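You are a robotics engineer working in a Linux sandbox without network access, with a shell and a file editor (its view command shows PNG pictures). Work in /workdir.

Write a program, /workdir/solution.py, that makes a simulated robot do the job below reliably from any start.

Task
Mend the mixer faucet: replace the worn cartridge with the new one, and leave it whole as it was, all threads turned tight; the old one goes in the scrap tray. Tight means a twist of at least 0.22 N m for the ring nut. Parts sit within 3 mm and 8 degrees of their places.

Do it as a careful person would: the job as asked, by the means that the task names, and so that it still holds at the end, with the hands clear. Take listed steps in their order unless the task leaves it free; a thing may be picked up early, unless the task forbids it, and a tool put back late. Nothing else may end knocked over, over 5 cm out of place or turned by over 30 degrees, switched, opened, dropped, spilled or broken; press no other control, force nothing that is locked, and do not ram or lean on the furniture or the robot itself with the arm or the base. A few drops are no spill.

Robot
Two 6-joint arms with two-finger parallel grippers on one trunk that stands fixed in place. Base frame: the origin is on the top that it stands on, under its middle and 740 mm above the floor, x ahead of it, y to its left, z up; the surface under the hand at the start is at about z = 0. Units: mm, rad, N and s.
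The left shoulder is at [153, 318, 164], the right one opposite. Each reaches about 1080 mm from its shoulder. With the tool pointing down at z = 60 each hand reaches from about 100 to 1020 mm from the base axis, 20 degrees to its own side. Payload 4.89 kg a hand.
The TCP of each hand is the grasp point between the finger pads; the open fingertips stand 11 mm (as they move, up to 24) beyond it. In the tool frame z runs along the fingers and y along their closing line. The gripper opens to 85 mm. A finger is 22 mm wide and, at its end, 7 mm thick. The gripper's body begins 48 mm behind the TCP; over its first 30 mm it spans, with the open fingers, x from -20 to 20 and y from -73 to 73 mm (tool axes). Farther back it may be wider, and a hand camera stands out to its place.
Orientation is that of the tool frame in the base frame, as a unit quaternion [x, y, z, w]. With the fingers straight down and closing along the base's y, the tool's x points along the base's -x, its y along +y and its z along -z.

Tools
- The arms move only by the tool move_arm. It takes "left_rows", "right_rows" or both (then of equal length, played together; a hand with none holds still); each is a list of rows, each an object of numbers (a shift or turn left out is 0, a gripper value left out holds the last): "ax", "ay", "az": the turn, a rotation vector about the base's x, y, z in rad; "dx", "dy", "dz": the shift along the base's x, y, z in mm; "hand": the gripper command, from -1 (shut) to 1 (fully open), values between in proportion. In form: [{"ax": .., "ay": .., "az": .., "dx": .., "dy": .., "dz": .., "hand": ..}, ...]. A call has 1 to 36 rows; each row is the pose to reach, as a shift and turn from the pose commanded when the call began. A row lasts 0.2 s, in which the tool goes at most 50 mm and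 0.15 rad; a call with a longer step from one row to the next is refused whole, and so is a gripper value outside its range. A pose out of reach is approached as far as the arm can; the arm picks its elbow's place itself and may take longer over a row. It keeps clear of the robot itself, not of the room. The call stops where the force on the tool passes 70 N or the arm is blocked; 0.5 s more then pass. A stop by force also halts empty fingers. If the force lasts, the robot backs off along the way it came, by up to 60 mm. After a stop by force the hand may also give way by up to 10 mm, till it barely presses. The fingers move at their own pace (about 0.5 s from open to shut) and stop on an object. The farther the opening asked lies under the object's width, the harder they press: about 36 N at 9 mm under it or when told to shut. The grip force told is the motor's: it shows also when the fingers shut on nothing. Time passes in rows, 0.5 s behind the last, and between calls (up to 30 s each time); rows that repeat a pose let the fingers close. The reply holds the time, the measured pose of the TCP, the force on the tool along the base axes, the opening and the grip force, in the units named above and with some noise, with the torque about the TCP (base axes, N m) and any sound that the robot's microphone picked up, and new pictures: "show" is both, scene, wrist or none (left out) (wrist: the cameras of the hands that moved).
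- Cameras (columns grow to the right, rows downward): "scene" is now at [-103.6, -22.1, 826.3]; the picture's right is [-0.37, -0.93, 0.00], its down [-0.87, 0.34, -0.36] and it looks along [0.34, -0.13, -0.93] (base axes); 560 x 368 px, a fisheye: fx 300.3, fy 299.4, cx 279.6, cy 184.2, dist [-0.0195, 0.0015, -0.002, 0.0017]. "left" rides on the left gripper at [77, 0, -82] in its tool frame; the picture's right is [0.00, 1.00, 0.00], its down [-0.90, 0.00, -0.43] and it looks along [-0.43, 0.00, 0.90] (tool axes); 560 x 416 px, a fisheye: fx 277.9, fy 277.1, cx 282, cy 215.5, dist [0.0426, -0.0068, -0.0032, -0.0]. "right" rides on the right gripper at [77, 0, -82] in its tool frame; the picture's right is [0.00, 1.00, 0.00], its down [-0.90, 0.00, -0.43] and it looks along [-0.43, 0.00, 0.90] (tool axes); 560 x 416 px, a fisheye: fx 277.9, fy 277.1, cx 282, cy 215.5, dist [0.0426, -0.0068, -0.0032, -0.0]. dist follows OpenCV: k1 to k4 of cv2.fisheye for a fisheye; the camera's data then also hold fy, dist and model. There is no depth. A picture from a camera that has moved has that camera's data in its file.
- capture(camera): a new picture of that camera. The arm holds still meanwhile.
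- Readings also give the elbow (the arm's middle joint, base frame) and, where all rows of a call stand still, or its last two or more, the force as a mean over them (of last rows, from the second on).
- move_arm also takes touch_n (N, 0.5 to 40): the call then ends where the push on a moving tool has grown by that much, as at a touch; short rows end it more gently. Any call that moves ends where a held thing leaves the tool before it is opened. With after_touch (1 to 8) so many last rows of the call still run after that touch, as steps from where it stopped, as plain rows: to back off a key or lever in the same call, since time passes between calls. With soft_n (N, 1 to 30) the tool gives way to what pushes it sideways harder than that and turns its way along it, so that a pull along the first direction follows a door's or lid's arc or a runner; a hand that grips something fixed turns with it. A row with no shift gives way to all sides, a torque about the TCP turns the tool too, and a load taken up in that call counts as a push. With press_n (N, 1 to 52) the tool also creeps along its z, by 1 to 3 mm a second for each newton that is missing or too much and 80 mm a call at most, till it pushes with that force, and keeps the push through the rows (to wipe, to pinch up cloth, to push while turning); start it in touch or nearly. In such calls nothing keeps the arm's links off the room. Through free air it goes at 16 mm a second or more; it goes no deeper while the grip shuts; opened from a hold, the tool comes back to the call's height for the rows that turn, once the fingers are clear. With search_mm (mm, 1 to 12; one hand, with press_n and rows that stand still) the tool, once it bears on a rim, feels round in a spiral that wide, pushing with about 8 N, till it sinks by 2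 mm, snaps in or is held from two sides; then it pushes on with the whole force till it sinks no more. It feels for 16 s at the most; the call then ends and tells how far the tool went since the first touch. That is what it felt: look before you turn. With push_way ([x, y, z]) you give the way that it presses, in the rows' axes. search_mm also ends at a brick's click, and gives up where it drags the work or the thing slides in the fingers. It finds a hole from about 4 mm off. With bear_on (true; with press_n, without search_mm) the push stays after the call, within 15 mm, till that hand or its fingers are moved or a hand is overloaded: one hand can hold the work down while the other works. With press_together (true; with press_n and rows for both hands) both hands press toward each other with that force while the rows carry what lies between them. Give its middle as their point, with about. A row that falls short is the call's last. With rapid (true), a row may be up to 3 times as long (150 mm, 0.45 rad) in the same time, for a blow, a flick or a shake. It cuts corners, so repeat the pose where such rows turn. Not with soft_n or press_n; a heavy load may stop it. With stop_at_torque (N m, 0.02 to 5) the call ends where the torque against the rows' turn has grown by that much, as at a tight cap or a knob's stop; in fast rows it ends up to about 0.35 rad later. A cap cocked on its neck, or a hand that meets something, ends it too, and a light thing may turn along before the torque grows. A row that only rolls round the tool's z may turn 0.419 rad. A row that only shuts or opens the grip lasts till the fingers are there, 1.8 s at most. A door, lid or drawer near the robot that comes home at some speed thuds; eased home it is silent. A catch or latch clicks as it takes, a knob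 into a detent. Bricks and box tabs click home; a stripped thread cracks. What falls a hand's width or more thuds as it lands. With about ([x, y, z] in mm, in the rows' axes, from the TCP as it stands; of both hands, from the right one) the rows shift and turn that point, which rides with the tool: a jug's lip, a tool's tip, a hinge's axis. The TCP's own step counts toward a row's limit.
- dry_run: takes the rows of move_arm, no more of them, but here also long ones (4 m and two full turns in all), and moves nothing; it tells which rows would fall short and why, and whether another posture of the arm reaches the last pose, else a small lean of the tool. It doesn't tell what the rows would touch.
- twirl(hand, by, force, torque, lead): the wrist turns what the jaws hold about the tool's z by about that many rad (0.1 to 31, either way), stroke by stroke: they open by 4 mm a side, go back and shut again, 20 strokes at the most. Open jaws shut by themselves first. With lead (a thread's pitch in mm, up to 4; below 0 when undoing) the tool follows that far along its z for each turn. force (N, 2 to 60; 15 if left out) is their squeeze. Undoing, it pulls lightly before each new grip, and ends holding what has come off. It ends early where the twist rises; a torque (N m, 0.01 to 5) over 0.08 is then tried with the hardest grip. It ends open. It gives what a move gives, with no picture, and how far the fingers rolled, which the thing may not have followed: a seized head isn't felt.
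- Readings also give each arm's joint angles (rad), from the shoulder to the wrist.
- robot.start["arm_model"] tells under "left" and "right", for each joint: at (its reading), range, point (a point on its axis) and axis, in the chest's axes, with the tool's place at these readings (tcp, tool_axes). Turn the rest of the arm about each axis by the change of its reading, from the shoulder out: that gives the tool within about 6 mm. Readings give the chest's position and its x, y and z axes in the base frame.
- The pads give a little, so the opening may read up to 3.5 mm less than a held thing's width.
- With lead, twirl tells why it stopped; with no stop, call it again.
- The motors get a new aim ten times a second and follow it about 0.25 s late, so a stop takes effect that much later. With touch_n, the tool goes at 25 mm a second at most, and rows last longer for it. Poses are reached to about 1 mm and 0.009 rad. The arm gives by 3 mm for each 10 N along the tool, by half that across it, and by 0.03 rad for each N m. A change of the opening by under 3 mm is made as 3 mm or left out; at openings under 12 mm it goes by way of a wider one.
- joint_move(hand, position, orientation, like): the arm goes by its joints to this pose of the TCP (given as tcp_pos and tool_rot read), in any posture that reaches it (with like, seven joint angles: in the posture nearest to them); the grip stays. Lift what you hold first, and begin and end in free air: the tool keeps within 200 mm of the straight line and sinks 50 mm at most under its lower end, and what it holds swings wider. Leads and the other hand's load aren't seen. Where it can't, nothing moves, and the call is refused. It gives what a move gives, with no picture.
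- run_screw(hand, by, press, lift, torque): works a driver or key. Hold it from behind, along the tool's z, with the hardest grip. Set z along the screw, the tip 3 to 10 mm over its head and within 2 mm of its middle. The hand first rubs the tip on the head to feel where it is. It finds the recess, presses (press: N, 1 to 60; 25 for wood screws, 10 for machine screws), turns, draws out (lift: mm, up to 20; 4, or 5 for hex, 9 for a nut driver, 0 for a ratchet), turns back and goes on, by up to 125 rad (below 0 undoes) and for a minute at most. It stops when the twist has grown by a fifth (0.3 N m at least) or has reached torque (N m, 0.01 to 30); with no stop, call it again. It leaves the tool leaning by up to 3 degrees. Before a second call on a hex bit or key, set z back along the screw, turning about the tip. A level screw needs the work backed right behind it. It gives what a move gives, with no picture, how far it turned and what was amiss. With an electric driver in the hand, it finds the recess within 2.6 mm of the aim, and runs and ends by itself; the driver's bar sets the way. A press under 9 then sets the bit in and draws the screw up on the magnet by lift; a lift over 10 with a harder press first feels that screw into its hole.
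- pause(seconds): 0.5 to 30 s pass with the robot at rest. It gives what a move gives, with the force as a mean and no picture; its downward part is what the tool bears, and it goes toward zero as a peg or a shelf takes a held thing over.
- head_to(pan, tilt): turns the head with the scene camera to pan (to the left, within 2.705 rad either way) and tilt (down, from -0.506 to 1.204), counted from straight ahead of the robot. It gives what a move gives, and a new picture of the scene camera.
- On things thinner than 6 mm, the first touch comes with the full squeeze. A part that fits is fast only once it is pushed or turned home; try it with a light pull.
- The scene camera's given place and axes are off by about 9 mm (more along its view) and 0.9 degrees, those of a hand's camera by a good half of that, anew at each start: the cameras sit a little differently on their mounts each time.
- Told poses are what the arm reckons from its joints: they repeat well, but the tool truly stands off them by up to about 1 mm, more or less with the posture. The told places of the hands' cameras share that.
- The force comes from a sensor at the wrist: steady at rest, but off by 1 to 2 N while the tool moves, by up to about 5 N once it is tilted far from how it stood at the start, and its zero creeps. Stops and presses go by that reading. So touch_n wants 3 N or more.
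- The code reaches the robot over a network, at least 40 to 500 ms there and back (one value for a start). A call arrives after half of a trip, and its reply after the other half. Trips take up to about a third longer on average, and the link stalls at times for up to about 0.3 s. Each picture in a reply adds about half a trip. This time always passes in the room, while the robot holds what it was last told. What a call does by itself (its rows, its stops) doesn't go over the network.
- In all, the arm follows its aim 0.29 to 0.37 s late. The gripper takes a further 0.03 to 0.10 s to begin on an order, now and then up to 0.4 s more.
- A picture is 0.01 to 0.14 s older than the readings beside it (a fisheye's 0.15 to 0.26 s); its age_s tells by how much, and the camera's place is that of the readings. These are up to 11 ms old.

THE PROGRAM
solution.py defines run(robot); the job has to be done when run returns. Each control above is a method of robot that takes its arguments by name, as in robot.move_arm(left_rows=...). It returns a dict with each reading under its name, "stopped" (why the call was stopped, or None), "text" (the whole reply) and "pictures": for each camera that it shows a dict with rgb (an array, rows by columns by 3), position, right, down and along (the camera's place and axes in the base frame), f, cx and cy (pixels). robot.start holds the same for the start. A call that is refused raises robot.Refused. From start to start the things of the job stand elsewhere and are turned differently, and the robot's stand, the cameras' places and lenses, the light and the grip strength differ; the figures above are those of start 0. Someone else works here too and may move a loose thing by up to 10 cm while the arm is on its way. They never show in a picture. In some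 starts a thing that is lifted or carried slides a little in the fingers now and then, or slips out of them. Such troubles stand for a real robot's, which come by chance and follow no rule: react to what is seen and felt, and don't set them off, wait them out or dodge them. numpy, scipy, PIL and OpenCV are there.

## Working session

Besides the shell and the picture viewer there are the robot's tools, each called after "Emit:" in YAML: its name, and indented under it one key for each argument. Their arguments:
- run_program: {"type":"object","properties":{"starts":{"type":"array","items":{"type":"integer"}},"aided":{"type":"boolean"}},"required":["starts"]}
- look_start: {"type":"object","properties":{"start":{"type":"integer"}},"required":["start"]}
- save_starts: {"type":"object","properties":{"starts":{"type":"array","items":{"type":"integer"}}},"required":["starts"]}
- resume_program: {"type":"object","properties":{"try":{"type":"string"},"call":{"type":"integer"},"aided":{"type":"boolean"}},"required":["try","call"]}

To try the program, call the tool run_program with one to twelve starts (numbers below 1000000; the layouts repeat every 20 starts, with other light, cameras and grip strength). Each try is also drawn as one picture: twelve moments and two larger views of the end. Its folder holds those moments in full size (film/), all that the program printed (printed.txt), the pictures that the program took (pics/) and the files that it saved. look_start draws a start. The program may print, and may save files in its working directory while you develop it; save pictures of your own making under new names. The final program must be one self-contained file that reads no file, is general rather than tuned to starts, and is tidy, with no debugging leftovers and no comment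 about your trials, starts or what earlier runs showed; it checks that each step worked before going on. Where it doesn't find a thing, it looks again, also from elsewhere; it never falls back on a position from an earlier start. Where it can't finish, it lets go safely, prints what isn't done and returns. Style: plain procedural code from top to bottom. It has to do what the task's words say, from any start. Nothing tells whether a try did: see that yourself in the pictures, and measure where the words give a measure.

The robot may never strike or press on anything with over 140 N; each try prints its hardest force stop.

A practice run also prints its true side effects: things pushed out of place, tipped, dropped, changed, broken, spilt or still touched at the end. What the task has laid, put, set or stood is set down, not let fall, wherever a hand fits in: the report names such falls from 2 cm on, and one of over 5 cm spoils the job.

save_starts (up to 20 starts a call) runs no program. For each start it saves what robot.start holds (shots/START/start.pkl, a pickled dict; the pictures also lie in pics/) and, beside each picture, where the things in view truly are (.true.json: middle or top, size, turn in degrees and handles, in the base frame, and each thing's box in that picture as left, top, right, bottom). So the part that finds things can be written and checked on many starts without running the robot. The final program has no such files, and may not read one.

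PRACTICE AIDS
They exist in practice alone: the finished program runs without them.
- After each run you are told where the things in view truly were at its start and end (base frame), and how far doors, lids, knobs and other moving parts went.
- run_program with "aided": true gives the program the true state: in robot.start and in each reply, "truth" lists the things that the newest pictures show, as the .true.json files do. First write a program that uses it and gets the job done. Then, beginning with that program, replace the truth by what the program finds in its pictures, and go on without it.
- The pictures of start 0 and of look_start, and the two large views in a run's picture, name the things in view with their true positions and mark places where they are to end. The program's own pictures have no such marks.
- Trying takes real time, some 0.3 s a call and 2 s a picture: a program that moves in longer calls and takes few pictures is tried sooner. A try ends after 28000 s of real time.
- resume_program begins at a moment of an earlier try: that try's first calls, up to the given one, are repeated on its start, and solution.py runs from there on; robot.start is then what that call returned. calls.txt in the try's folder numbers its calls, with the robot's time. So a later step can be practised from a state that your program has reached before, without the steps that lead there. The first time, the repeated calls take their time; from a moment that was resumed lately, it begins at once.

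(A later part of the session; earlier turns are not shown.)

```bash
cd /workdir; cat src/const.py src/base.py src/vis.py
```

```text
"""Changes the cartridge of a mixer faucet. Lengths are in mm, angles in rad, forces in N, torques in N m.

The right hand does the work; the left one only helps to turn a fallen lever over.
A pose of the right hand is x, y, z, yaw and tilt, where the tilt is about the line along which the fingers close.
"""
import math
from collections import namedtuple
from functools import lru_cache

import cv2
import numpy as np
from scipy import ndimage
from scipy.optimize import least_squares
from scipy.spatial import cKDTree
from scipy.spatial.transform import Rotation

# The robot.
DOWN = Rotation.from_quat([0.0, 1.0, 0.0, 0.0])
ARM_GIVE = np.array([0.15, 0.15, 0.3])
WRIST_OFFSET = 127.0
WRIST_RANGE = 2.9
STROKE = 5.2
FINGERTIP_ROW = 255
LONGEST_SLIDE = 22.0
CAMERA_PLACE = (77, 0, -82)
FINGER_BALLS = [(-7.5, 3.5, -3.5, 3.5), (0, 3.5, -3.5, 3.5), (7.5, 3.5, -3.5, 3.5), (-6.5, 4.5, -15, 4.5), (6.5, 4.5, -15, 4.5),
                (-5, 6, -28, 6), (5, 6, -28, 6), (0, 10, -42, 11), (0, 17, -58, 15)]
HAND_BALLS = [(0, -48, -66, 24), (0, 0, -68, 20), (0, 48, -66, 24), (0, 0, -100, 42), (0, 0, -170, 50), (77, 0, -90, 28)]
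WRIST_BALLS = [(0, 0, -242, 55), (100, 0, -242, 55), (100, -WRIST_OFFSET, -242, 60)]

# Where the hands go.
HOVER_Z = 200.0
CARRY_Z = 235.0
TALL = 270.0
LOOKOUT_Z = 420.0
LOOKOUTS = [(440, -200, 0), (240, -170, 0), (240, 130, 0), (480, 150, math.pi), (620, -100, 0), (300, -280, math.pi),
            (240, 170, math.pi)]
LEFT_PARKING = [(480, 600, 450), (300, 790, 450), (-20, 790, 450)]
LEFT_WAITING = (650, 300, 470)
HANDOVER = (540, -150, 450)
TIPPING_TILTS = (-math.pi / 6, math.pi / 3)

# The faucet in its own frame: the origin is on the table under its axis, the spout points along -x.
BOARD_SIZE = (120.0, 170.0)
BOARD_TOP = 18.0
SCREWS = np.array([[45.0, 70.0, 19.8], [45.0, -70.0, 19.8], [-45.0, -70.0, 19.8], [-45.0, 70.0, 19.8]])
SPOUT = ((-128, 0), (-16, 16), (56, 91))
FAUCET_TOP = 170.0
DOTS = np.array([[-0.8, 7.0, FAUCET_TOP], [-0.8, -7.0, FAUCET_TOP]])
THREAD_PITCH = 1.5
TIGHT_TORQUE = 0.42
TRAY_SIZE = (100.0, 140.0)
TRAY_FLOOR = 4.0
TRAY_RIM = 22.0

# A part's shape is an outline (radius, height) that is turned about its axis, and boxes (x from, x to, half width,
# z from, z to); each band and box has a material. The stances are the ways in which it can rest on the table.
Shape = namedtuple("Shape", "outline boxes materials stances")
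CARTRIDGE_OUTLINE = [(0, 0), (17.5, 0), (17.5, 3), (17.5, 8), (17.5, 37), (12, 37), (12, 53), (0, 53)]
CARTRIDGE_BOXES = [(-6, 6, 4.5, 53, 72), (-2.3, 2.3, 20, 30, 34)]
SHAPES = {
    "lever": Shape([(0, 0), (23, 0), (23, 24.7), (0, 24.7)], [(-98, -60, 9.8, 16, 23), (-60, -20, 11.2, 16, 23)],
                   ["chrome"] * 5, ["upright", "inverted", "left side", "right side"]),
    "dome": Shape([(25, 0), (27, 0), (27, 22), (16.5, 38), (14, 38), (25, 21), (25, 0)], [],
                  ["chrome"] * 6, ["upright", "inverted", "lying", "on its cone"]),
    "ring nut": Shape([(21, 0), (24, 0), (24, 16.4), (12.5, 16.4), (12.5, 13), (21, 13), (21, 0)], [],
                      ["brass"] * 6, ["upright", "inverted", "lying"]),
    "worn cartridge": Shape(CARTRIDGE_OUTLINE, CARTRIDGE_BOXES, ["beige"] * 7 + [None, "beige"], ["upright", "lying"]),
    "new cartridge": Shape(CARTRIDGE_OUTLINE, CARTRIDGE_BOXES, ["blue", "blue", None] + ["blue"] * 4 + ["brass", "blue"],
                           ["upright", "lying"]),
}
STANCES = {stance: Rotation.from_euler("xy", angles, degrees=True) for stance, angles in {
    "upright": (0, 0), "inverted": (180, 0), "lying": (0, -90), "on its cone": (0, -123),
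    "left side": (90, -8), "right side": (-90, -8)}.items()}

# How a part goes on the faucet: its foot's height when seated and when it first meets the faucet, the height over its
# foot at which it is held and its width there, the opening with which the fingertips bear on its top, the height
# over the seat above which it is caught on an edge, and the forces that guide it in and that push it home.
Fit = namedtuple("Fit", "seat entry hold width probe caught guide home")
FITS = {
    "lever": Fit(seat=145.3, entry=162, hold=12.5, width=45.5, probe=0, caught=7, guide=10, home=25),
    "dome": Fit(seat=105.0, entry=162, hold=12.5, width=53.6, probe=27, caught=14, guide=12, home=46),
    "ring nut": Fit(seat=112.6, entry=162, hold=12.0, width=47.4, probe=32, caught=12, guide=5, home=0),
    "worn cartridge": Fit(seat=90.0, entry=127, hold=49.0, width=23.9, probe=0, caught=15, guide=15, home=0),
    "new cartridge": Fit(seat=90.0, entry=127, hold=65.0, width=10.5, probe=0, caught=15, guide=15, home=25),
}

# A part at rest: x and y of its middle, the height of what it rests on, its yaw and its stance.
Thing = namedtuple("Thing", "name x y floor yaw stance")
# The hand on a thing: the hand's yaw and tilt, the point that it holds (from the floor under the thing's middle), the
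# width there, the opening on the way in, and whether this is the usual grip, which the later steps count on.
Grip = namedtuple("Grip", "thing yaw tilt point width gap usual")

TRIES = 8
STATE = {}


class Mishap(Exception):
    """A step did not work."""


# ---------------------------------------------------------------- the hands' motions

def command(name, **arguments):
    try:
        reply = getattr(STATE["robot"], name)(**arguments)
    except STATE["robot"].Refused as refusal:
        raise Mishap("the robot refused a move (%s)" % refusal) from refusal
    if "right_tcp_pos" in reply:
        STATE["reply"] = reply
    return reply


def reading(name, hand="right"):
    return np.array(STATE["reply"][hand + "_" + name], float)


def orientation(yaw, tilt):
    return Rotation.from_euler("ZY", [yaw, tilt]) * DOWN


def near_angle(angle, reference, period=2 * math.pi):
    return angle + period * round((reference - angle) / period)


def here():
    """The measured pose of the right hand. The yaw counts whole turns of the wrist."""
    axes = Rotation.from_quat(reading("tool_rot")).as_matrix()
    joints = reading("joint angles")
    yaw = near_angle(math.atan2(-axes[0, 1], axes[1, 1]), joints[0] - joints[6])
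    tilt = math.atan2(-(axes[0, 2] * math.cos(yaw) + axes[1, 2] * math.sin(yaw)), -axes[2, 2])
    return np.array([*reading("tcp_pos"), yaw, tilt])


def at_height(pose, z):
    return np.array([pose[0], pose[1], z, pose[3], pose[4]])


def arm_base(hand):
    start = STATE["robot"].start
    return np.add(start["arm_model"][hand]["point"][0][:2], start["chest position"][:2])


def wrist_middle(place):
    """The yaw at which the wrist is in the middle of its range, with the hand over this place."""
    x, y = place[:2] - arm_base("right")
    return math.atan2(y, x) - math.asin(min(1.0, WRIST_OFFSET / math.hypot(x, y)))


def hand_yaws(place, yaw=0.0, period=math.pi / 12):
    """The yaws, a period apart, that the wrist allows over this place; the nearest to its present one first."""
    middle, present = wrist_middle(place), here()[3]
    yaws = near_angle(yaw, middle, period) + period * np.arange(-12, 13)
    allowed = (np.abs(yaws - middle) < min(WRIST_RANGE, 2.0 + period / 2)) | (yaws == yaws[12])
    return sorted(yaws[allowed], key=lambda value: abs(value - present))


def row(shift=(0, 0, 0), turn=(0, 0, 0), opening=None):
    values = dict(zip(("dx", "dy", "dz", "ax", "ay", "az"), map(float, (*shift, *turn))))
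    if opening is not None:
        values["hand"] = float(np.clip(opening / 42.5 - 1, -1, 1))
    return values


def steps_through(waypoints, step, turn_step):
    poses = [here()]
    for point in waypoints:
        first, change = poses[-1], np.subtract(point, poses[-1])
        count = math.ceil(max(np.linalg.norm(change[:3]) / step, np.linalg.norm(change[3:]) / turn_step) - 0.02)
        poses += [first + change * k / count for k in range(1, count + 1)]
    return poses[1:] + [np.array(waypoints[-1], float)]


def rows_through(poses, opening=None):
    origin, back = reading("tcp_pos"), Rotation.from_quat(reading("tool_rot")).inv()
    rows, last = [], np.zeros(3)
    for pose in poses:
        turn = (orientation(pose[3], pose[4]) * back).as_rotvec()
        other = turn * (1 - 2 * math.pi / max(np.linalg.norm(turn), 1e-9))
        last = turn if np.linalg.norm(turn - last) <= np.linalg.norm(other - last) else other
        rows.append(row(pose[:3] - origin, last, opening))
    return rows


def move(*waypoints, opening=None, step=40.0, **options):
    """Goes through these poses in straight lines; False if the hand was stopped or fell short."""
    poses = steps_through(waypoints, step, 0.125)
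    while poses:
        count = 36 if len(poses) <= 36 else 30
        reply = command("move_arm", right_rows=rows_through(poses[:count], opening), **options)
        if reply["stopped"] or "out of reach" in reply["text"]:
            return False
        poses = poses[count:]
    return True


def reachable(*waypoints):
    return "fall short" not in command("dry_run", right_rows=rows_through(steps_through(waypoints, 400.0, 1.0)))["text"]


def within_wrist_range(pose):
    middle = wrist_middle(pose)
    return np.array([*pose[:3], np.clip(pose[3], middle - WRIST_RANGE, middle + WRIST_RANGE), pose[4]])


def leg(start, goal):
    """Up, across and down, over anything tall; the hand turns in the middle part of the way."""
    room = cKDTree(STATE["tall"][:, :2]).query(np.linspace(start[:2], goal[:2], 21))[0]
    passes_tall = room.min() < np.clip(min(room[0], room[-1]) - 3, 8, 70) and math.dist(start[:2], goal[:2]) > 90
    level = TALL + 80 if passes_tall else CARRY_Z
    first, last = at_height(start, max(level, start[2])), at_height(goal, max(level, goal[2]))
    third = np.array([*(last[:3] - first[:3]) / 3, 0, 0])
    return [first, within_wrist_range(first + third), within_wrist_range(last - third), last, goal]


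def route(goal):
    """A way that the arm can go, straight to the goal or by the first lookout; None if there is none."""
    start, goal = here(), np.array(goal, float)
    arrival, departure = (within_wrist_range(np.array([*LOOKOUTS[0][:2], CARRY_Z, *pose[3:]])) for pose in (start, goal))
    for way in (leg(start, goal), leg(start, arrival)[:-1] + leg(departure, goal)):
        if reachable(*way):
            return way
    return None


def travel(goal, opening=None):
    way = route(goal)
    if way is None:
        raise Mishap("the arm does not reach there")
    if not move(*way, opening=opening):
        raise Mishap("the hand was stopped on its way, or lost what it held")


def rise(z):
    """Goes straight up to this height, also where losing touch with a part ends the first call."""
    for _ in range(2):
        if here()[2] < z - 3:
            move(at_height(here(), z))


def descend(z, touch=6.0):
    """Goes straight down to this height; False if it met something on the way."""
    return move(at_height(here(), z), step=5.0, touch_n=touch)


def nudge(shift):
    command("move_arm", right_rows=[row(shift)] * 2)


def ease():
    """Lets the arm's aim follow the force on the hand, so that it no longer pushes."""
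    force = reading("contact_force")
    if np.linalg.norm(force) > 3:
        nudge(force * ARM_GIVE)


def press(force, **options):
    command("move_arm", right_rows=[row()] * 10, press_n=force, **options)


def push(force):
    """Bears down with this force by aiming as much lower as the arm gives."""
    for _ in range(4):
        missing = force - reading("contact_force")[2]
        if missing > 3:
            move(at_height(here(), here()[2] - missing * ARM_GIVE[2]), step=1.5)


def roll(angle, climb=0.0, step=0.15, **options):
    count = max(1, math.ceil(abs(angle) / step))
    rows = [row((0, 0, climb * k / count), (0, 0, angle * k / count)) for k in range(1, count + 1)]
    return not command("move_arm", right_rows=rows, **options)["stopped"]


def set_fingers(opening):
    command("move_arm", right_rows=[row(opening=opening)])


def spread(width):
    return min(width + 22, 80)


def holds(width, hand="right"):
    return abs(reading("opening", hand) - width) < 2.7


def squeeze(width):
    """Grips a thing of this width; False if the fingers find something else."""
    set_fingers(width - 10)
    ease()
    return holds(width)


def finger_reach(opening):
    """How far the fingertips stand beyond the TCP."""
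    return math.sqrt(57.15 ** 2 - (opening / 2 - 5.6) ** 2) - 32.7


def pose_around(point, yaw, tilt, width):
    """The hand's pose with the fingertips 10 mm beyond this point."""
    return np.array([*(point - orientation(yaw, tilt).apply([0, 0, finger_reach(width) - 10])), yaw, tilt])


def move_left(place, rotation=DOWN, opening=None):
    shift = place - reading("tcp_pos", "left")
    turn = (rotation * Rotation.from_quat(reading("tool_rot", "left")).inv()).as_rotvec()
    count = math.ceil(max(np.linalg.norm(shift) / 45, np.linalg.norm(turn) / 0.135, 1))
    rows = [row(shift * k / count, turn * k / count, opening) for k in (*range(1, count + 1), count)]
    if command("move_arm", left_rows=rows)["stopped"]:
        raise Mishap("the left hand was stopped, or lost what it held")


def park_left_hand():
    for place in [(*reading("tcp_pos", "left")[:2], LEFT_PARKING[0][2]), *LEFT_PARKING]:
        move_left(place)


# ---------------------------------------------------------------- pictures

def make_view(picture):
    """A picture with its camera's pose, and its colours as log ratios of red and blue to green."""
    rgb = cv2.GaussianBlur(np.asarray(picture["rgb"], np.float32), (0, 0), 0.6) + 4
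    colour = np.dstack([np.log(rgb[..., 0] / rgb[..., 1]), np.log(rgb[..., 2] / rgb[..., 1]), np.log(rgb.mean(2))])
    axes = np.array([picture["right"], picture["down"], picture["along"]], float).T
    return {"colour": colour, "axes": Rotation.from_matrix(axes), "place": np.array(picture["position"], float),
            "focal": np.array([picture["f"], picture["fy"]]), "centre": np.array([picture["cx"], picture["cy"]]),
            "dist": np.array(picture["dist"], float)}


def camera_pose(view, mount=None):
    mount = STATE["mount"] if mount is None else mount
    return view["place"] + view["axes"].apply(mount[:3]), view["axes"] * Rotation.from_rotvec(mount[3:])


def project(view, points, mount=None):
    place, axes = camera_pose(view, mount)
    local = (np.asarray(points, float) - place) @ axes.as_matrix()
    radius = np.hypot(local[..., 0], local[..., 1]) + 1e-9
    angle = np.arctan2(radius, local[..., 2])
    bent = angle * np.polyval([*view["dist"][::-1], 1.0], np.minimum(angle, 1.3) ** 2)
    return view["centre"] + view["focal"] * local[..., :2] * (bent / radius)[..., None]


def sample(view, points):
    """Red, blue and brightness at these points, each counted from the table's; black where the picture ends.

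    If the view comes with an earlier one from the same place, whatever has not changed since looks like the table.
    """
    pixels = project(view, points).astype(np.float32)
    flat = pixels if pixels.ndim == 3 else pixels.reshape(1, -1, 2)
    values = cv2.remap(view["colour"], flat[..., 0], flat[..., 1], cv2.INTER_LINEAR, borderMode=cv2.BORDER_REPLICATE)
    height, width = view["colour"].shape[:2]
    inside = (pixels > 0).all(-1) & (pixels[..., 0] < width - 1) & (pixels[..., 1] < height - 1)
    values = values.reshape(pixels.shape[:-1] + (3,)) - STATE["table colour"]
    if "earlier" in view:
        values *= ramp(np.abs(values - sample(view["earlier"], points)) @ (1, 1, 0.5), 0.08, 0.16)[..., None]
    values[~inside] = (0.0, 0.0, -3.0)
    return values


def grid(centre, half, cell, z):
    steps = np.arange(-half, half + cell / 2, cell)
    x, y = np.meshgrid(centre[0] + steps, centre[1] + steps, indexing="ij")
    return np.dstack([x, y, np.full_like(x, z)])


def turned(points, yaw):
    return np.asarray(points, float) @ Rotation.from_euler("z", yaw).as_matrix().T


def ramp(values, low, high):
    return np.clip((values - low) / (high - low), 0, 1).astype(np.float32)


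def likeness(colour, kind):
    """How much each sample looks like a material, from 0 to 1."""
    red, blue, light = colour[..., 0], colour[..., 1], colour[..., 2]
    lit = ramp(light, -1.35, -1.05)
    if kind == "table":
        return lit * ramp(np.hypot(red, blue), 0.16, 0.10) * ramp(light, 0.75, 0.6)
    if kind == "wood":
        return lit * ramp(red - blue, 0.35, 0.5) * ramp(red, 0.8, 0.65) * ramp(blue, -0.6, -0.45)
    if kind == "tray":
        return lit * ramp(red, 0.5, 0.7) * ramp(blue, -0.3, -0.15)
    if kind == "blue":
        return lit * ramp(blue - red, 0.25, 0.5) * ramp(blue, 0.2, 0.35)
    pale = lit * ramp(red - blue, 0.47, 0.4)
    if kind == "chrome":
        return pale * ramp(red, 0.08, 0.16) * ramp(red, 0.5, 0.4) * ramp(blue, -0.12, -0.04) * ramp(blue, 0.35, 0.25)
    if kind == "beige":
        return pale * ramp(red, 0.1, 0.18) * ramp(blue, -0.25, -0.17) * ramp(blue, 0.13, 0.07)
    glare = ramp(light, 0.28, 0.4) * ramp(blue, 0.14, 0.08)
    return lit * ramp(red + 0.35 * blue, 0.32, 0.24) * np.maximum(ramp(blue, -0.2, -0.4), glare)


def table_colour(views):
    """The commonest colour on the top in front of the robot."""
    STATE["table colour"] = np.zeros(3, np.float32)
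    values = np.concatenate([sample(view, grid((320, -100), 240, 6, 0)).reshape(-1, 3) for view in views])
    values = values[values[:, 2] > 3.5]
    counts, red, blue = np.histogram2d(values[:, 0], values[:, 1], 100, [[-1, 1], [-1, 1]])
    i, j = np.unravel_index(ndimage.gaussian_filter(counts, 1).argmax(), counts.shape)
    return np.median(values[np.hypot(values[:, 0] - red[i], values[:, 1] - blue[j]) < 0.08], axis=0)


def best_rectangle(inside, outside, points, size):
    """Score, centre and yaw of the rectangle that `inside` fills and `outside` borders; its short side is along yaw."""
    cell = points[1, 0, 0] - points[0, 0, 0]
    patch = grid((0, 0), cell * math.ceil((math.hypot(*size) / 2 + 25) / cell), cell, 0)
    best = (-1.0, None, None)
    for yaw in np.radians(np.arange(-90, 90, 3)):
        edge = (np.abs(turned(patch, -yaw)[..., :2]) - np.array(size) / 2).max(-1)
        fill, border = ramp(edge, cell / 2, -cell / 2), ((edge > 0) & (edge < 14)).astype(np.float32)
        score = (cv2.filter2D(inside, -1, fill / fill.sum() - 0.5 * border / border.sum())
                 * cv2.filter2D(outside, -1, border / border.sum()))
        index = np.unravel_index(score.argmax(), score.shape)
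        if score[index] > best[0]:
            best = (float(score[index]), points[index][:2], yaw)
    return best


def spots(values, points, radius, count=1):
    """The strongest round spots of this radius in a map, as (contrast, place)."""
    cell = points[1, 0, 0] - points[0, 0, 0]
    core = cv2.GaussianBlur(values, (0, 0), 0.45 * radius / cell)
    reach = round(1.75 * radius / cell)
    ring = np.zeros((2 * reach + 1,) * 2, np.uint8)
    cv2.circle(ring, (reach, reach), reach, 1)
    contrast = core - cv2.dilate(cv2.GaussianBlur(values, (0, 0), 0.25 * radius / cell), ring)
    found = []
    for _ in range(count):
        index = np.unravel_index(contrast.argmax(), contrast.shape)
        strength, place = float(contrast[index]), points[index]
        for _ in range(3):
            distance = np.linalg.norm(points - place, axis=-1)
            rim = np.median(values[(distance > 1.4 * radius) & (distance < 2 * radius)])
            weight = ramp(values, rim + 0.3 * max(strength, 0.01), rim + 0.7 * max(strength, 0.01))
            weight = weight * (distance < 1.4 * radius) + 1e-9 * (distance < cell)
            place = (points * weight[..., None]).sum((0, 1)) / weight.sum()
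        contrast[np.linalg.norm(points - points[index], axis=-1) < 2 * radius] = -9
        found.append((strength, place))
    return found


def find_dots(view, centre, z, reach):
    """The places of the red and the blue dot on the lever's head, or None."""
    points = grid(centre, reach + 16, 0.5, z)
    colour = sample(view, points)
    warmth = np.ascontiguousarray(colour[..., 0] - colour[..., 1])
    pairs = [(min(a, b), red, blue) for a, red in spots(np.ascontiguousarray(colour[..., 0]), points, 3.0, 3)
             for b, blue in spots(-warmth, points, 3.0, 3)
             if min(a, b) > 0.12 and abs(np.linalg.norm(red - blue) - math.dist(*DOTS)) < 2.5]
    return max(pairs, key=lambda pair: pair[0])[1:] if pairs else None


def dots_yaw(dots):
    """The yaw of a lever with its dots at these places."""
    across = dots[0] - dots[1]
    return math.atan2(-across[0], across[1])


def find_board(views):
    points = grid((330, 0), 480, 4, BOARD_TOP)
    colours = [sample(view, points) for view in views]
    wood = np.max([likeness(colour, "wood") for colour in colours], axis=0)
    table = np.max([likeness(colour, "table") for colour in colours], axis=0)
    score, centre, yaw = best_rectangle(wood * (1 - table), table, points, BOARD_SIZE)
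    return np.array([*centre, yaw]) if score > 0.3 else None


def board_marks(view, faucet):
    """Pixels of the board's screws (0 to 3) and of the lever's dots (4, 5), as far as they show."""
    marks = {}
    for k, screw in enumerate(turned(SCREWS, faucet[2])):
        points = grid(faucet[:2] + screw[:2], 22, 0.5, screw[2])
        colour = sample(view, points)
        strength, place = spots(np.ascontiguousarray(colour[..., 1] - colour[..., 0]), points, 4.5)[0]
        if strength > 0.15:
            marks[k] = project(view, place)
    dots = find_dots(view, faucet[:2], FAUCET_TOP, 25)
    if dots is not None:
        marks[4], marks[5] = project(view, dots[0]), project(view, dots[1])
    return marks


def fit_faucet(views, faucet):
    """The camera's error on its mount and the faucet's x, y and yaw, from its marks seen from several sides."""
    marks = [board_marks(view, faucet) for view in views]

    def misfit(values):
        points = turned([*SCREWS, *(DOTS + values[9:])], values[8]) + [values[6], values[7], 0]
        errors = [project(view, points[k], values[:6]) - pixel
                  for view, seen in zip(views, marks) for k, pixel in seen.items()]
        return np.concatenate([*errors, values[:3] / 30, values[3:6] / 0.04, values[9:] / 2])

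    if sum(map(len, marks)) < 9:
        raise Mishap("the faucet was not seen well enough")
    fit = least_squares(misfit, [0] * 6 + [*faucet, 0, 0, 0], loss="soft_l1", f_scale=0.5, x_scale="jac")
    if np.median(np.abs(fit.fun[:-9])) > 1:
        raise Mishap("the pictures of the faucet do not agree")
    return fit.x[:6], fit.x[6:9]


def find_tray(views):
    points = grid((330, -50), 450, 3, 14)
    colours = [sample(view, points) for view in views]
    red = np.max([likeness(colour, "tray") for colour in colours], axis=0)
    score, centre, yaw = best_rectangle(red, 1 - red, points, TRAY_SIZE)
    return np.array([*centre, yaw]) if score > 0.45 else None
```

```bash
cd /workdir; cat src/shape.py src/room.py src/look.py
```

```text
# ---------------------------------------------------------------- the parts' shapes

@lru_cache
def faces(name):
    """The part's surface as quadrangles, and the material of each."""
    shape = SHAPES[name]
    ring = np.array([[math.cos(angle), math.sin(angle), 0] for angle in np.linspace(0, 2 * math.pi, 33)])
    circles = [radius * ring + [0, 0, z] for radius, z in shape.outline]
    bands = [np.stack([low[:-1], low[1:], high[1:], high[:-1]], axis=1) for low, high in zip(circles, circles[1:])]
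    for x0, x1, half, z0, z1 in shape.boxes:
        low, high = (np.array([[x0, -half, z], [x1, -half, z], [x1, half, z], [x0, half, z]], float) for z in (z0, z1))
        sides = np.stack([low, np.roll(low, -1, 0), np.roll(high, -1, 0), high], axis=1)
        bands.append(np.concatenate([sides, [low[::-1], high]]))
    return np.concatenate(bands), np.repeat(shape.materials, [len(band) for band in bands])


@lru_cache
def surface(name):
    """Points all over the part."""
    u, v = np.meshgrid(np.linspace(0, 1, 11), np.linspace(0, 1, 11))
    weights = np.stack([(1 - u) * (1 - v), u * (1 - v), u * v, (1 - u) * v], axis=-1).reshape(-1, 4)
    points = (weights @ faces(name)[0]).reshape(-1, 3)
    return points[np.unique(np.round(points / 1.5), axis=0, return_index=True)[1]]


def height_of(name):
    return faces(name)[0][..., 2].max()


def diameter_of(name):
    return 2 * max(radius for radius, _ in SHAPES[name].outline)


def is_round(thing):
    return thing.stance in ("upright", "inverted") and thing.name not in ("lever", "new cartridge")


def in_room(thing, points):
    """Points of the part's own frame in the base frame."""
    stance, middle = STANCES[thing.stance].as_matrix(), [0, 0, height_of(thing.name) / 2]
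    lowest = ((faces(thing.name)[0] - middle) @ stance.T)[..., 2].min()
    return turned(np.subtract(points, middle) @ stance.T, thing.yaw) + [thing.x, thing.y, thing.floor - lowest]


def floor_at(place):
    """The height of what a thing at this place rests on: the board, the tray or the table."""
    for pose, size, top in ((STATE["faucet"], BOARD_SIZE, BOARD_TOP), (STATE["tray"], TRAY_SIZE, TRAY_FLOOR)):
        offset = turned([place[0] - pose[0], place[1] - pose[1], 0], -pose[2])
        if (2 * np.abs(offset[:2]) < size).all():
            return top
    return 0.0


def draw(view, thing, kinds, half, cell, z):
    """The part as this view would show it on the plane z: 0 background, 1 unknown, from 2 on the kinds of material.

    Metal that mirrors the table is unknown.
    """
    quads, materials = in_room(thing, faces(thing.name)[0]), faces(thing.name)[1]
    eye = camera_pose(view)[0]
    rays = quads.mean(1) - eye
    distances = np.linalg.norm(rays, axis=1)
    normals = np.cross(quads[:, 2] - quads[:, 0], quads[:, 3] - quads[:, 1])
    facing = (rays * normals).sum(1) / (normals ** 2).sum(1)
    mirrors_table = (rays[:, 2] - 2 * normals[:, 2] * facing) / distances < -0.5
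    labels = np.ones(len(quads), int)
    for k, kind in enumerate(kinds):
        labels[(materials == kind) & ~(mirrors_table & (kind in ("chrome", "brass")))] = k + 2
    flat = eye[:2] + (quads - eye)[..., :2] * (z - eye[2]) / (quads - eye)[..., 2:]
    corners = np.round((flat - [thing.x, thing.y] + half)[..., ::-1] * 16 / cell).astype(np.int32)
    image = np.zeros((round(2 * half / cell) + 1,) * 2, np.uint8)
    for k in np.argsort(-distances):
        if facing[k] < 0:
            cv2.fillConvexPoly(image, corners[k], int(labels[k]), cv2.LINE_8, 4)
    return image


def fit_shape(view, thing, turns, reach, cell):
    """Turns the part by each of these angles and slides it over the picture; gives the best (score, thing)."""
    kinds = list(dict.fromkeys(kind for kind in SHAPES[thing.name].materials if kind))
    half, z = 120 if thing.name == "lever" else 64, thing.floor + 20
    colour = sample(view, grid((thing.x, thing.y), half + reach, cell, z))
    maps = [likeness(colour, kind) for kind in kinds]
    best = (-1.0, thing)
    for turn in turns:
        trial = thing._replace(yaw=thing.yaw + turn)
        labels = draw(view, trial, kinds, half, cell, z)
        scores, weights = [], []
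        for k, values in enumerate(maps):
            inside = labels == k + 2
            distance = cv2.distanceTransform(np.uint8(~inside), cv2.DIST_L2, 3) * cell
            border = np.select([inside, labels == 1, distance < 4, distance < 14], [0, 0.15, 2, 0.5])
            hits, spill = (cv2.matchTemplate(values, np.float32(mask), cv2.TM_CCORR) for mask in (inside, border))
            scores.append(hits / (inside.sum() + spill + 1))
            weights.append(math.sqrt(inside.sum() + 1))
        score = np.average(scores, axis=0, weights=weights)
        i, j = np.unravel_index(score.argmax(), score.shape)
        if score[i, j] > best[0]:
            best = (float(score[i, j]), trial._replace(x=thing.x + i * cell - reach, y=thing.y + j * cell - reach))
    return best


def recognise(view, name, place):
    """The best (score, thing) for this part within a few cm of the place."""
    found = []
    for stance in SHAPES[name].stances:
        thing = Thing(name, place[0], place[1], floor_at(place), 0.0, stance)
        turns = np.zeros(1) if is_round(thing) else np.arange(-15, 15) * math.pi / 15
        thing = fit_shape(view, thing, turns, 50 if name == "lever" else 30, 2.0)[1]
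        thing = thing._replace(floor=floor_at((thing.x, thing.y)))
        if name == "new cartridge" and stance == "upright":
            thing = fit_shape(view, thing, turns[8:23], 4, 0.5)[1]
        found.append(fit_shape(view, thing, turns[np.abs(turns) < 0.7] / 5, 6, 1.0))
    thing = max(found, key=lambda pair: pair[0])[1]
    score, thing = fit_shape(view, thing, [0] if is_round(thing) else np.arange(-2, 3) * 0.012, 2, 0.5)
    if name == "lever" and thing.stance in ("upright", "inverted"):
        dots = find_dots(view, (thing.x, thing.y), thing.floor + height_of(name), 6)
        if dots is None:
            return score, thing._replace(stance="inverted")
        x, y, _ = np.mean(dots, axis=0) - turned(DOTS.mean(0), thing.yaw)
        return score, thing._replace(x=x, y=y, stance="upright")
    return score, thing


# ---------------------------------------------------------------- room on the table

def block(x_range, y_range, z_range, pose, cell=4):
    """Columns (x, y, bottom, top) that fill a box given in the frame of a thing at pose (x, y, yaw)."""
    x, y = np.meshgrid(*(np.linspace(*span, math.ceil((span[1] - span[0]) / cell) + 1) for span in (x_range, y_range)))
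    places = turned(np.c_[x.ravel(), y.ravel(), np.zeros(x.size)], pose[2])[:, :2] + pose[:2]
    return np.c_[places, np.tile(z_range, (x.size, 1))]


def part_columns(thing):
    points = in_room(thing, surface(thing.name))
    points = points[np.argsort(-points[:, 2])]
    points = points[np.unique(np.round(points[:, :2] / 3), axis=0, return_index=True)[1]]
    return np.insert(points, 2, thing.floor, axis=1)


def known_columns(skip=None):
    """The board, the faucet, the tray's rim and the loose parts."""
    faucet, (board_x, board_y), (tray_x, tray_y) = STATE["faucet"], np.divide(BOARD_SIZE, 2), np.divide(TRAY_SIZE, 2)
    body = block((-28, 28), (-28, 28), (0, FAUCET_TOP), faucet)
    columns = [block((-board_x, board_x), (-board_y, board_y), (0, BOARD_TOP), faucet), block(*SPOUT, faucet),
               body[np.linalg.norm(body[:, :2] - faucet[:2], axis=1) < 29]]
    if "lever" in STATE["untouched"]:
        columns.append(block((-100, 0), (-12, 12), (FAUCET_TOP - 10, FAUCET_TOP), faucet))
    for yaw, along, across in ((0, tray_x, tray_y), (math.pi / 2, tray_y, tray_x)):
        for turn in (yaw, yaw + math.pi):
            columns.append(block((along - 3, along), (-across, across), (0, TRAY_RIM), STATE["tray"] + (0, 0, turn)))
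    return np.concatenate(columns + [part_columns(thing) for name, thing in STATE["loose"].items() if name != skip])


def robot_columns():
    """The feet of the arms, and the trunk's foot with the plate that stands out over it."""
    feet = [block((-85, 85), (-85, 85), (0, TALL), (*arm_base(hand), 0), 10) for hand in ("left", "right")]
    trunk = [block((-40, 40), (-40, 40), (0, TALL), (0, 0, 0), 10), block((40, 66), (-26, 26), (0, 110), (0, 0, 0))]
    return np.concatenate(feet + trunk)


def tall_columns(views):
    """Whatever is not bare table in any view, and does not belong to the job, counts as tall."""
    points = grid((350, -50), 520, 5, 0)
    colours = [sample(view, points) for view in views]
    bare = np.max([likeness(colour, kind) for colour in colours for kind in ("table", "tray", "blue")], axis=0) > 0.5
    places = points[::2, ::2, :2][ndimage.binary_opening(~bare, iterations=2)[::2, ::2]]
    places = places[cKDTree(known_columns()[:, :2]).query(places)[0] > 25]
    return np.concatenate([np.c_[places, np.tile((0, TALL), (len(places), 1))], robot_columns()])


def all_columns(skip):
    return np.concatenate([known_columns(skip), STATE["tall"]])


def clearance(pose, opening, columns, more_balls=()):
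    """The least distance between the columns and the hand at this pose, taken as balls (x, y, z, radius)."""
    fingers = [(x, side * (opening / 2 + out), finger_reach(opening) + z, radius)
               for side in (-1, 1) for x, out, z, radius in FINGER_BALLS]
    balls = np.array([*fingers, *HAND_BALLS, *more_balls])
    x, y, z = (orientation(pose[3], pose[4]).apply(balls[:, :3]) + pose[:3]).T[..., None]
    squares = (x - columns[:, 0]) ** 2 + (y - columns[:, 1]) ** 2 + (z - np.clip(z, columns[:, 2], columns[:, 3])) ** 2
    return (np.sqrt(squares.min(1, initial=1e6)) - balls[:, 3]).min()


def best_pose(poses, rooms, costs):
    """The index of the best pose that the arm can reach, or None. Room counts for a pose, its cost against it."""
    rooms, poses = np.array(rooms), np.array(poses)
    merits = rooms + 15 * (rooms > 1) - costs - 0.5 * np.abs(poses[:, 3] - here()[3])
    open_poses = rooms > -12
    while open_poses.any():
        best = np.where(open_poses, merits, -math.inf).argmax()
        if route(poses[best]):
            return best
        open_poses &= (np.abs(poses - poses[best]) > (40, 40, 40, 0.2, 0.2)).any(1)
    return None


def free_spots(thing):
    """Places where this part can rest with room for the hand around it; roomy ones near the faucet come first."""
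    faucet = STATE["faucet"]
    places = grid((420, -130), 300, 10, 0).reshape(-1, 3)[:, :2]
    reach = np.linalg.norm(places - arm_base("right"), axis=1)
    places = places[(reach > 300) & (reach < 720) & (places[:, 0] > 180)]
    places = places[[floor_at(place) == 0 for place in places]]
    outline = part_columns(thing._replace(x=0, y=0, yaw=faucet[2]))[::5, :2]
    columns = np.concatenate([all_columns(thing.name), *STATE["taken"]])
    room = np.full(len(places), 70.0)
    for low, high, margin in ((0, 50, 0), (50, math.inf, 35)):
        tree = cKDTree(columns[(columns[:, 3] >= low) & (columns[:, 3] < high), :2])
        room = np.minimum(room, tree.query(places[:, None] + outline[None])[0].min(1) - margin)
    order = np.argsort(0.1 * np.linalg.norm(places - faucet[:2], axis=1) - room)
    if room.max() < 20:
        raise Mishap("there is no free room for the " + thing.name)
    return places[order[room[order] >= 20]]


# ---------------------------------------------------------------- looking

def look_from(pose):
    travel(pose, opening=None if STATE["grip"] else 85)
    return make_view(command("capture", camera="right")["pictures"]["right"])


def lookout_views():
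    """(lookout, view) from high over the table, one after the other."""
    for x, y, yaw in LOOKOUTS:
        if route((x, y, LOOKOUT_Z, yaw, 0)):
            yield (x, y, yaw), look_from((x, y, LOOKOUT_Z, yaw, 0))


def survey():
    """Finds the faucet, the tray and the free room, and works out how the hand camera sits on its mount."""
    STATE["first views"] = dict(lookout_views())
    views = list(STATE["first views"].values())
    STATE["table colour"] = table_colour(views)
    faucet = find_board(views)
    if faucet is None:
        raise Mishap("the faucet was not found")
    close = [look_from((faucet[0], faucet[1] + aside, 240, yaw, 0)) for yaw, aside in ((math.pi, 0), (math.pi / 2, 50), (0, 0))]
    for view in close:
        dots = find_dots(view, faucet[:2], FAUCET_TOP, 25)
        if dots is not None:
            faucet[2] = near_angle(faucet[2], dots_yaw(dots), math.pi)
    for group in (close, close + views):
        STATE["mount"], faucet = fit_faucet(group, faucet)
    STATE["faucet"], STATE["tray"] = faucet, find_tray(views)
    if STATE["tray"] is None:
        raise Mishap("the tray was not found")
    STATE["tall"] = tall_columns(views + close)
    note("faucet", faucet, STATE["tray"], STATE["mount"])


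def painted_over(view, columns):
    """The view with the table's colour in the place of these columns, as far as they stand out over the tray's rim."""
    columns = columns[columns[:, 3] > TRAY_RIM]
    heights = np.linspace(columns[:, 2], np.minimum(columns[:, 3], camera_pose(view)[0][2] - 40), 5, axis=1)
    pixels = project(view, np.dstack([*np.repeat(columns.T[:2, :, None], 5, axis=2), heights]))
    mask = np.zeros(view["colour"].shape[:2], np.uint8)
    cv2.polylines(mask, np.round(pixels).astype(np.int32), False, 1, 6)
    return {**view, "colour": np.where(mask[..., None], STATE["table colour"], view["colour"])}


def sightings(view, name, centre, reach):
    """(score, thing) for whatever looks like this part around the centre, best first."""
    points = grid(centre, reach, 4, 20)
    values = likeness(sample(view, points), SHAPES[name].materials[0])
    values[project(view, points)[..., 1] > FINGERTIP_ROW] = 0
    blobs = cv2.GaussianBlur(cv2.morphologyEx(values, cv2.MORPH_OPEN, np.ones((2, 2))), (0, 0), 4)
    peaks = (blobs > 0.1) & (blobs == ndimage.maximum_filter(blobs, 13))
    found = [recognise(view, name, place) for place in points[peaks][np.argsort(-blobs[peaks])[:4]]]
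    return sorted(found, key=lambda pair: -pair[0])


def inspect(name, place):
    """Looks closely at a place from its freest side and notes how the part rests; False if it is not there."""
    columns, poses, rooms, costs = all_columns(name), [], [], []
    for back in (0, 70):
        line_of_sight = np.linspace((*CAMERA_PLACE, 10), (-back, 0, HOVER_Z - 50, 10), 12)
        for yaw in hand_yaws(place, period=math.pi / 4):
            poses.append([place[0] - back * math.cos(yaw), place[1] - back * math.sin(yaw), HOVER_Z, yaw, 0])
            rooms.append(min(clearance(poses[-1], 85, columns, line_of_sight), 30))
            costs.append(back / 5)
    best = best_pose(poses, rooms, costs)
    if best is None:
        return False
    tall = STATE["tall"][np.linalg.norm(STATE["tall"][:, :2] - place, axis=1) > 40]
    found = sightings(painted_over(look_from(poses[best]), np.concatenate([known_columns(name), tall])), name, place, 100)
    note("sight", name, [(score, *thing[1:]) for score, thing in found[:2]])
    if found and found[0][0] > 0.4:
        STATE["loose"][name] = found[0][1]
    return name in STATE["loose"]


def locate(name):
    """Finds a loose part: where it was seen last, else from the lookouts, where the table has changed since the start."""
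    last = STATE["loose"].pop(name, None)
    if last and inspect(name, (last.x, last.y)):
        return
    locate_tray()
    for lookout, view in lookout_views():
        if name != "new cartridge" and lookout in STATE["first views"]:
            view["earlier"] = STATE["first views"][lookout]
        for score, thing in sightings(painted_over(view, known_columns(name)), name, (380, -50), 480)[:2]:
            note("candidate", name, score, thing[1:])
            if score > 0.3 and inspect(name, (thing.x, thing.y)):
                return
    raise Mishap("the %s was not found" % name)


def locate_tray():
    """Looks whether the tray still stands where it stood, else finds it again."""
    x, y, _ = STATE["tray"]
    tray = find_tray([look_from((x, y, 330, hand_yaws((x, y))[0], 0))])
    if tray is None:
        tray = find_tray([view for _, view in lookout_views()])
    if tray is None:
        raise Mishap("the tray was not found")
    STATE["tray"] = tray
```

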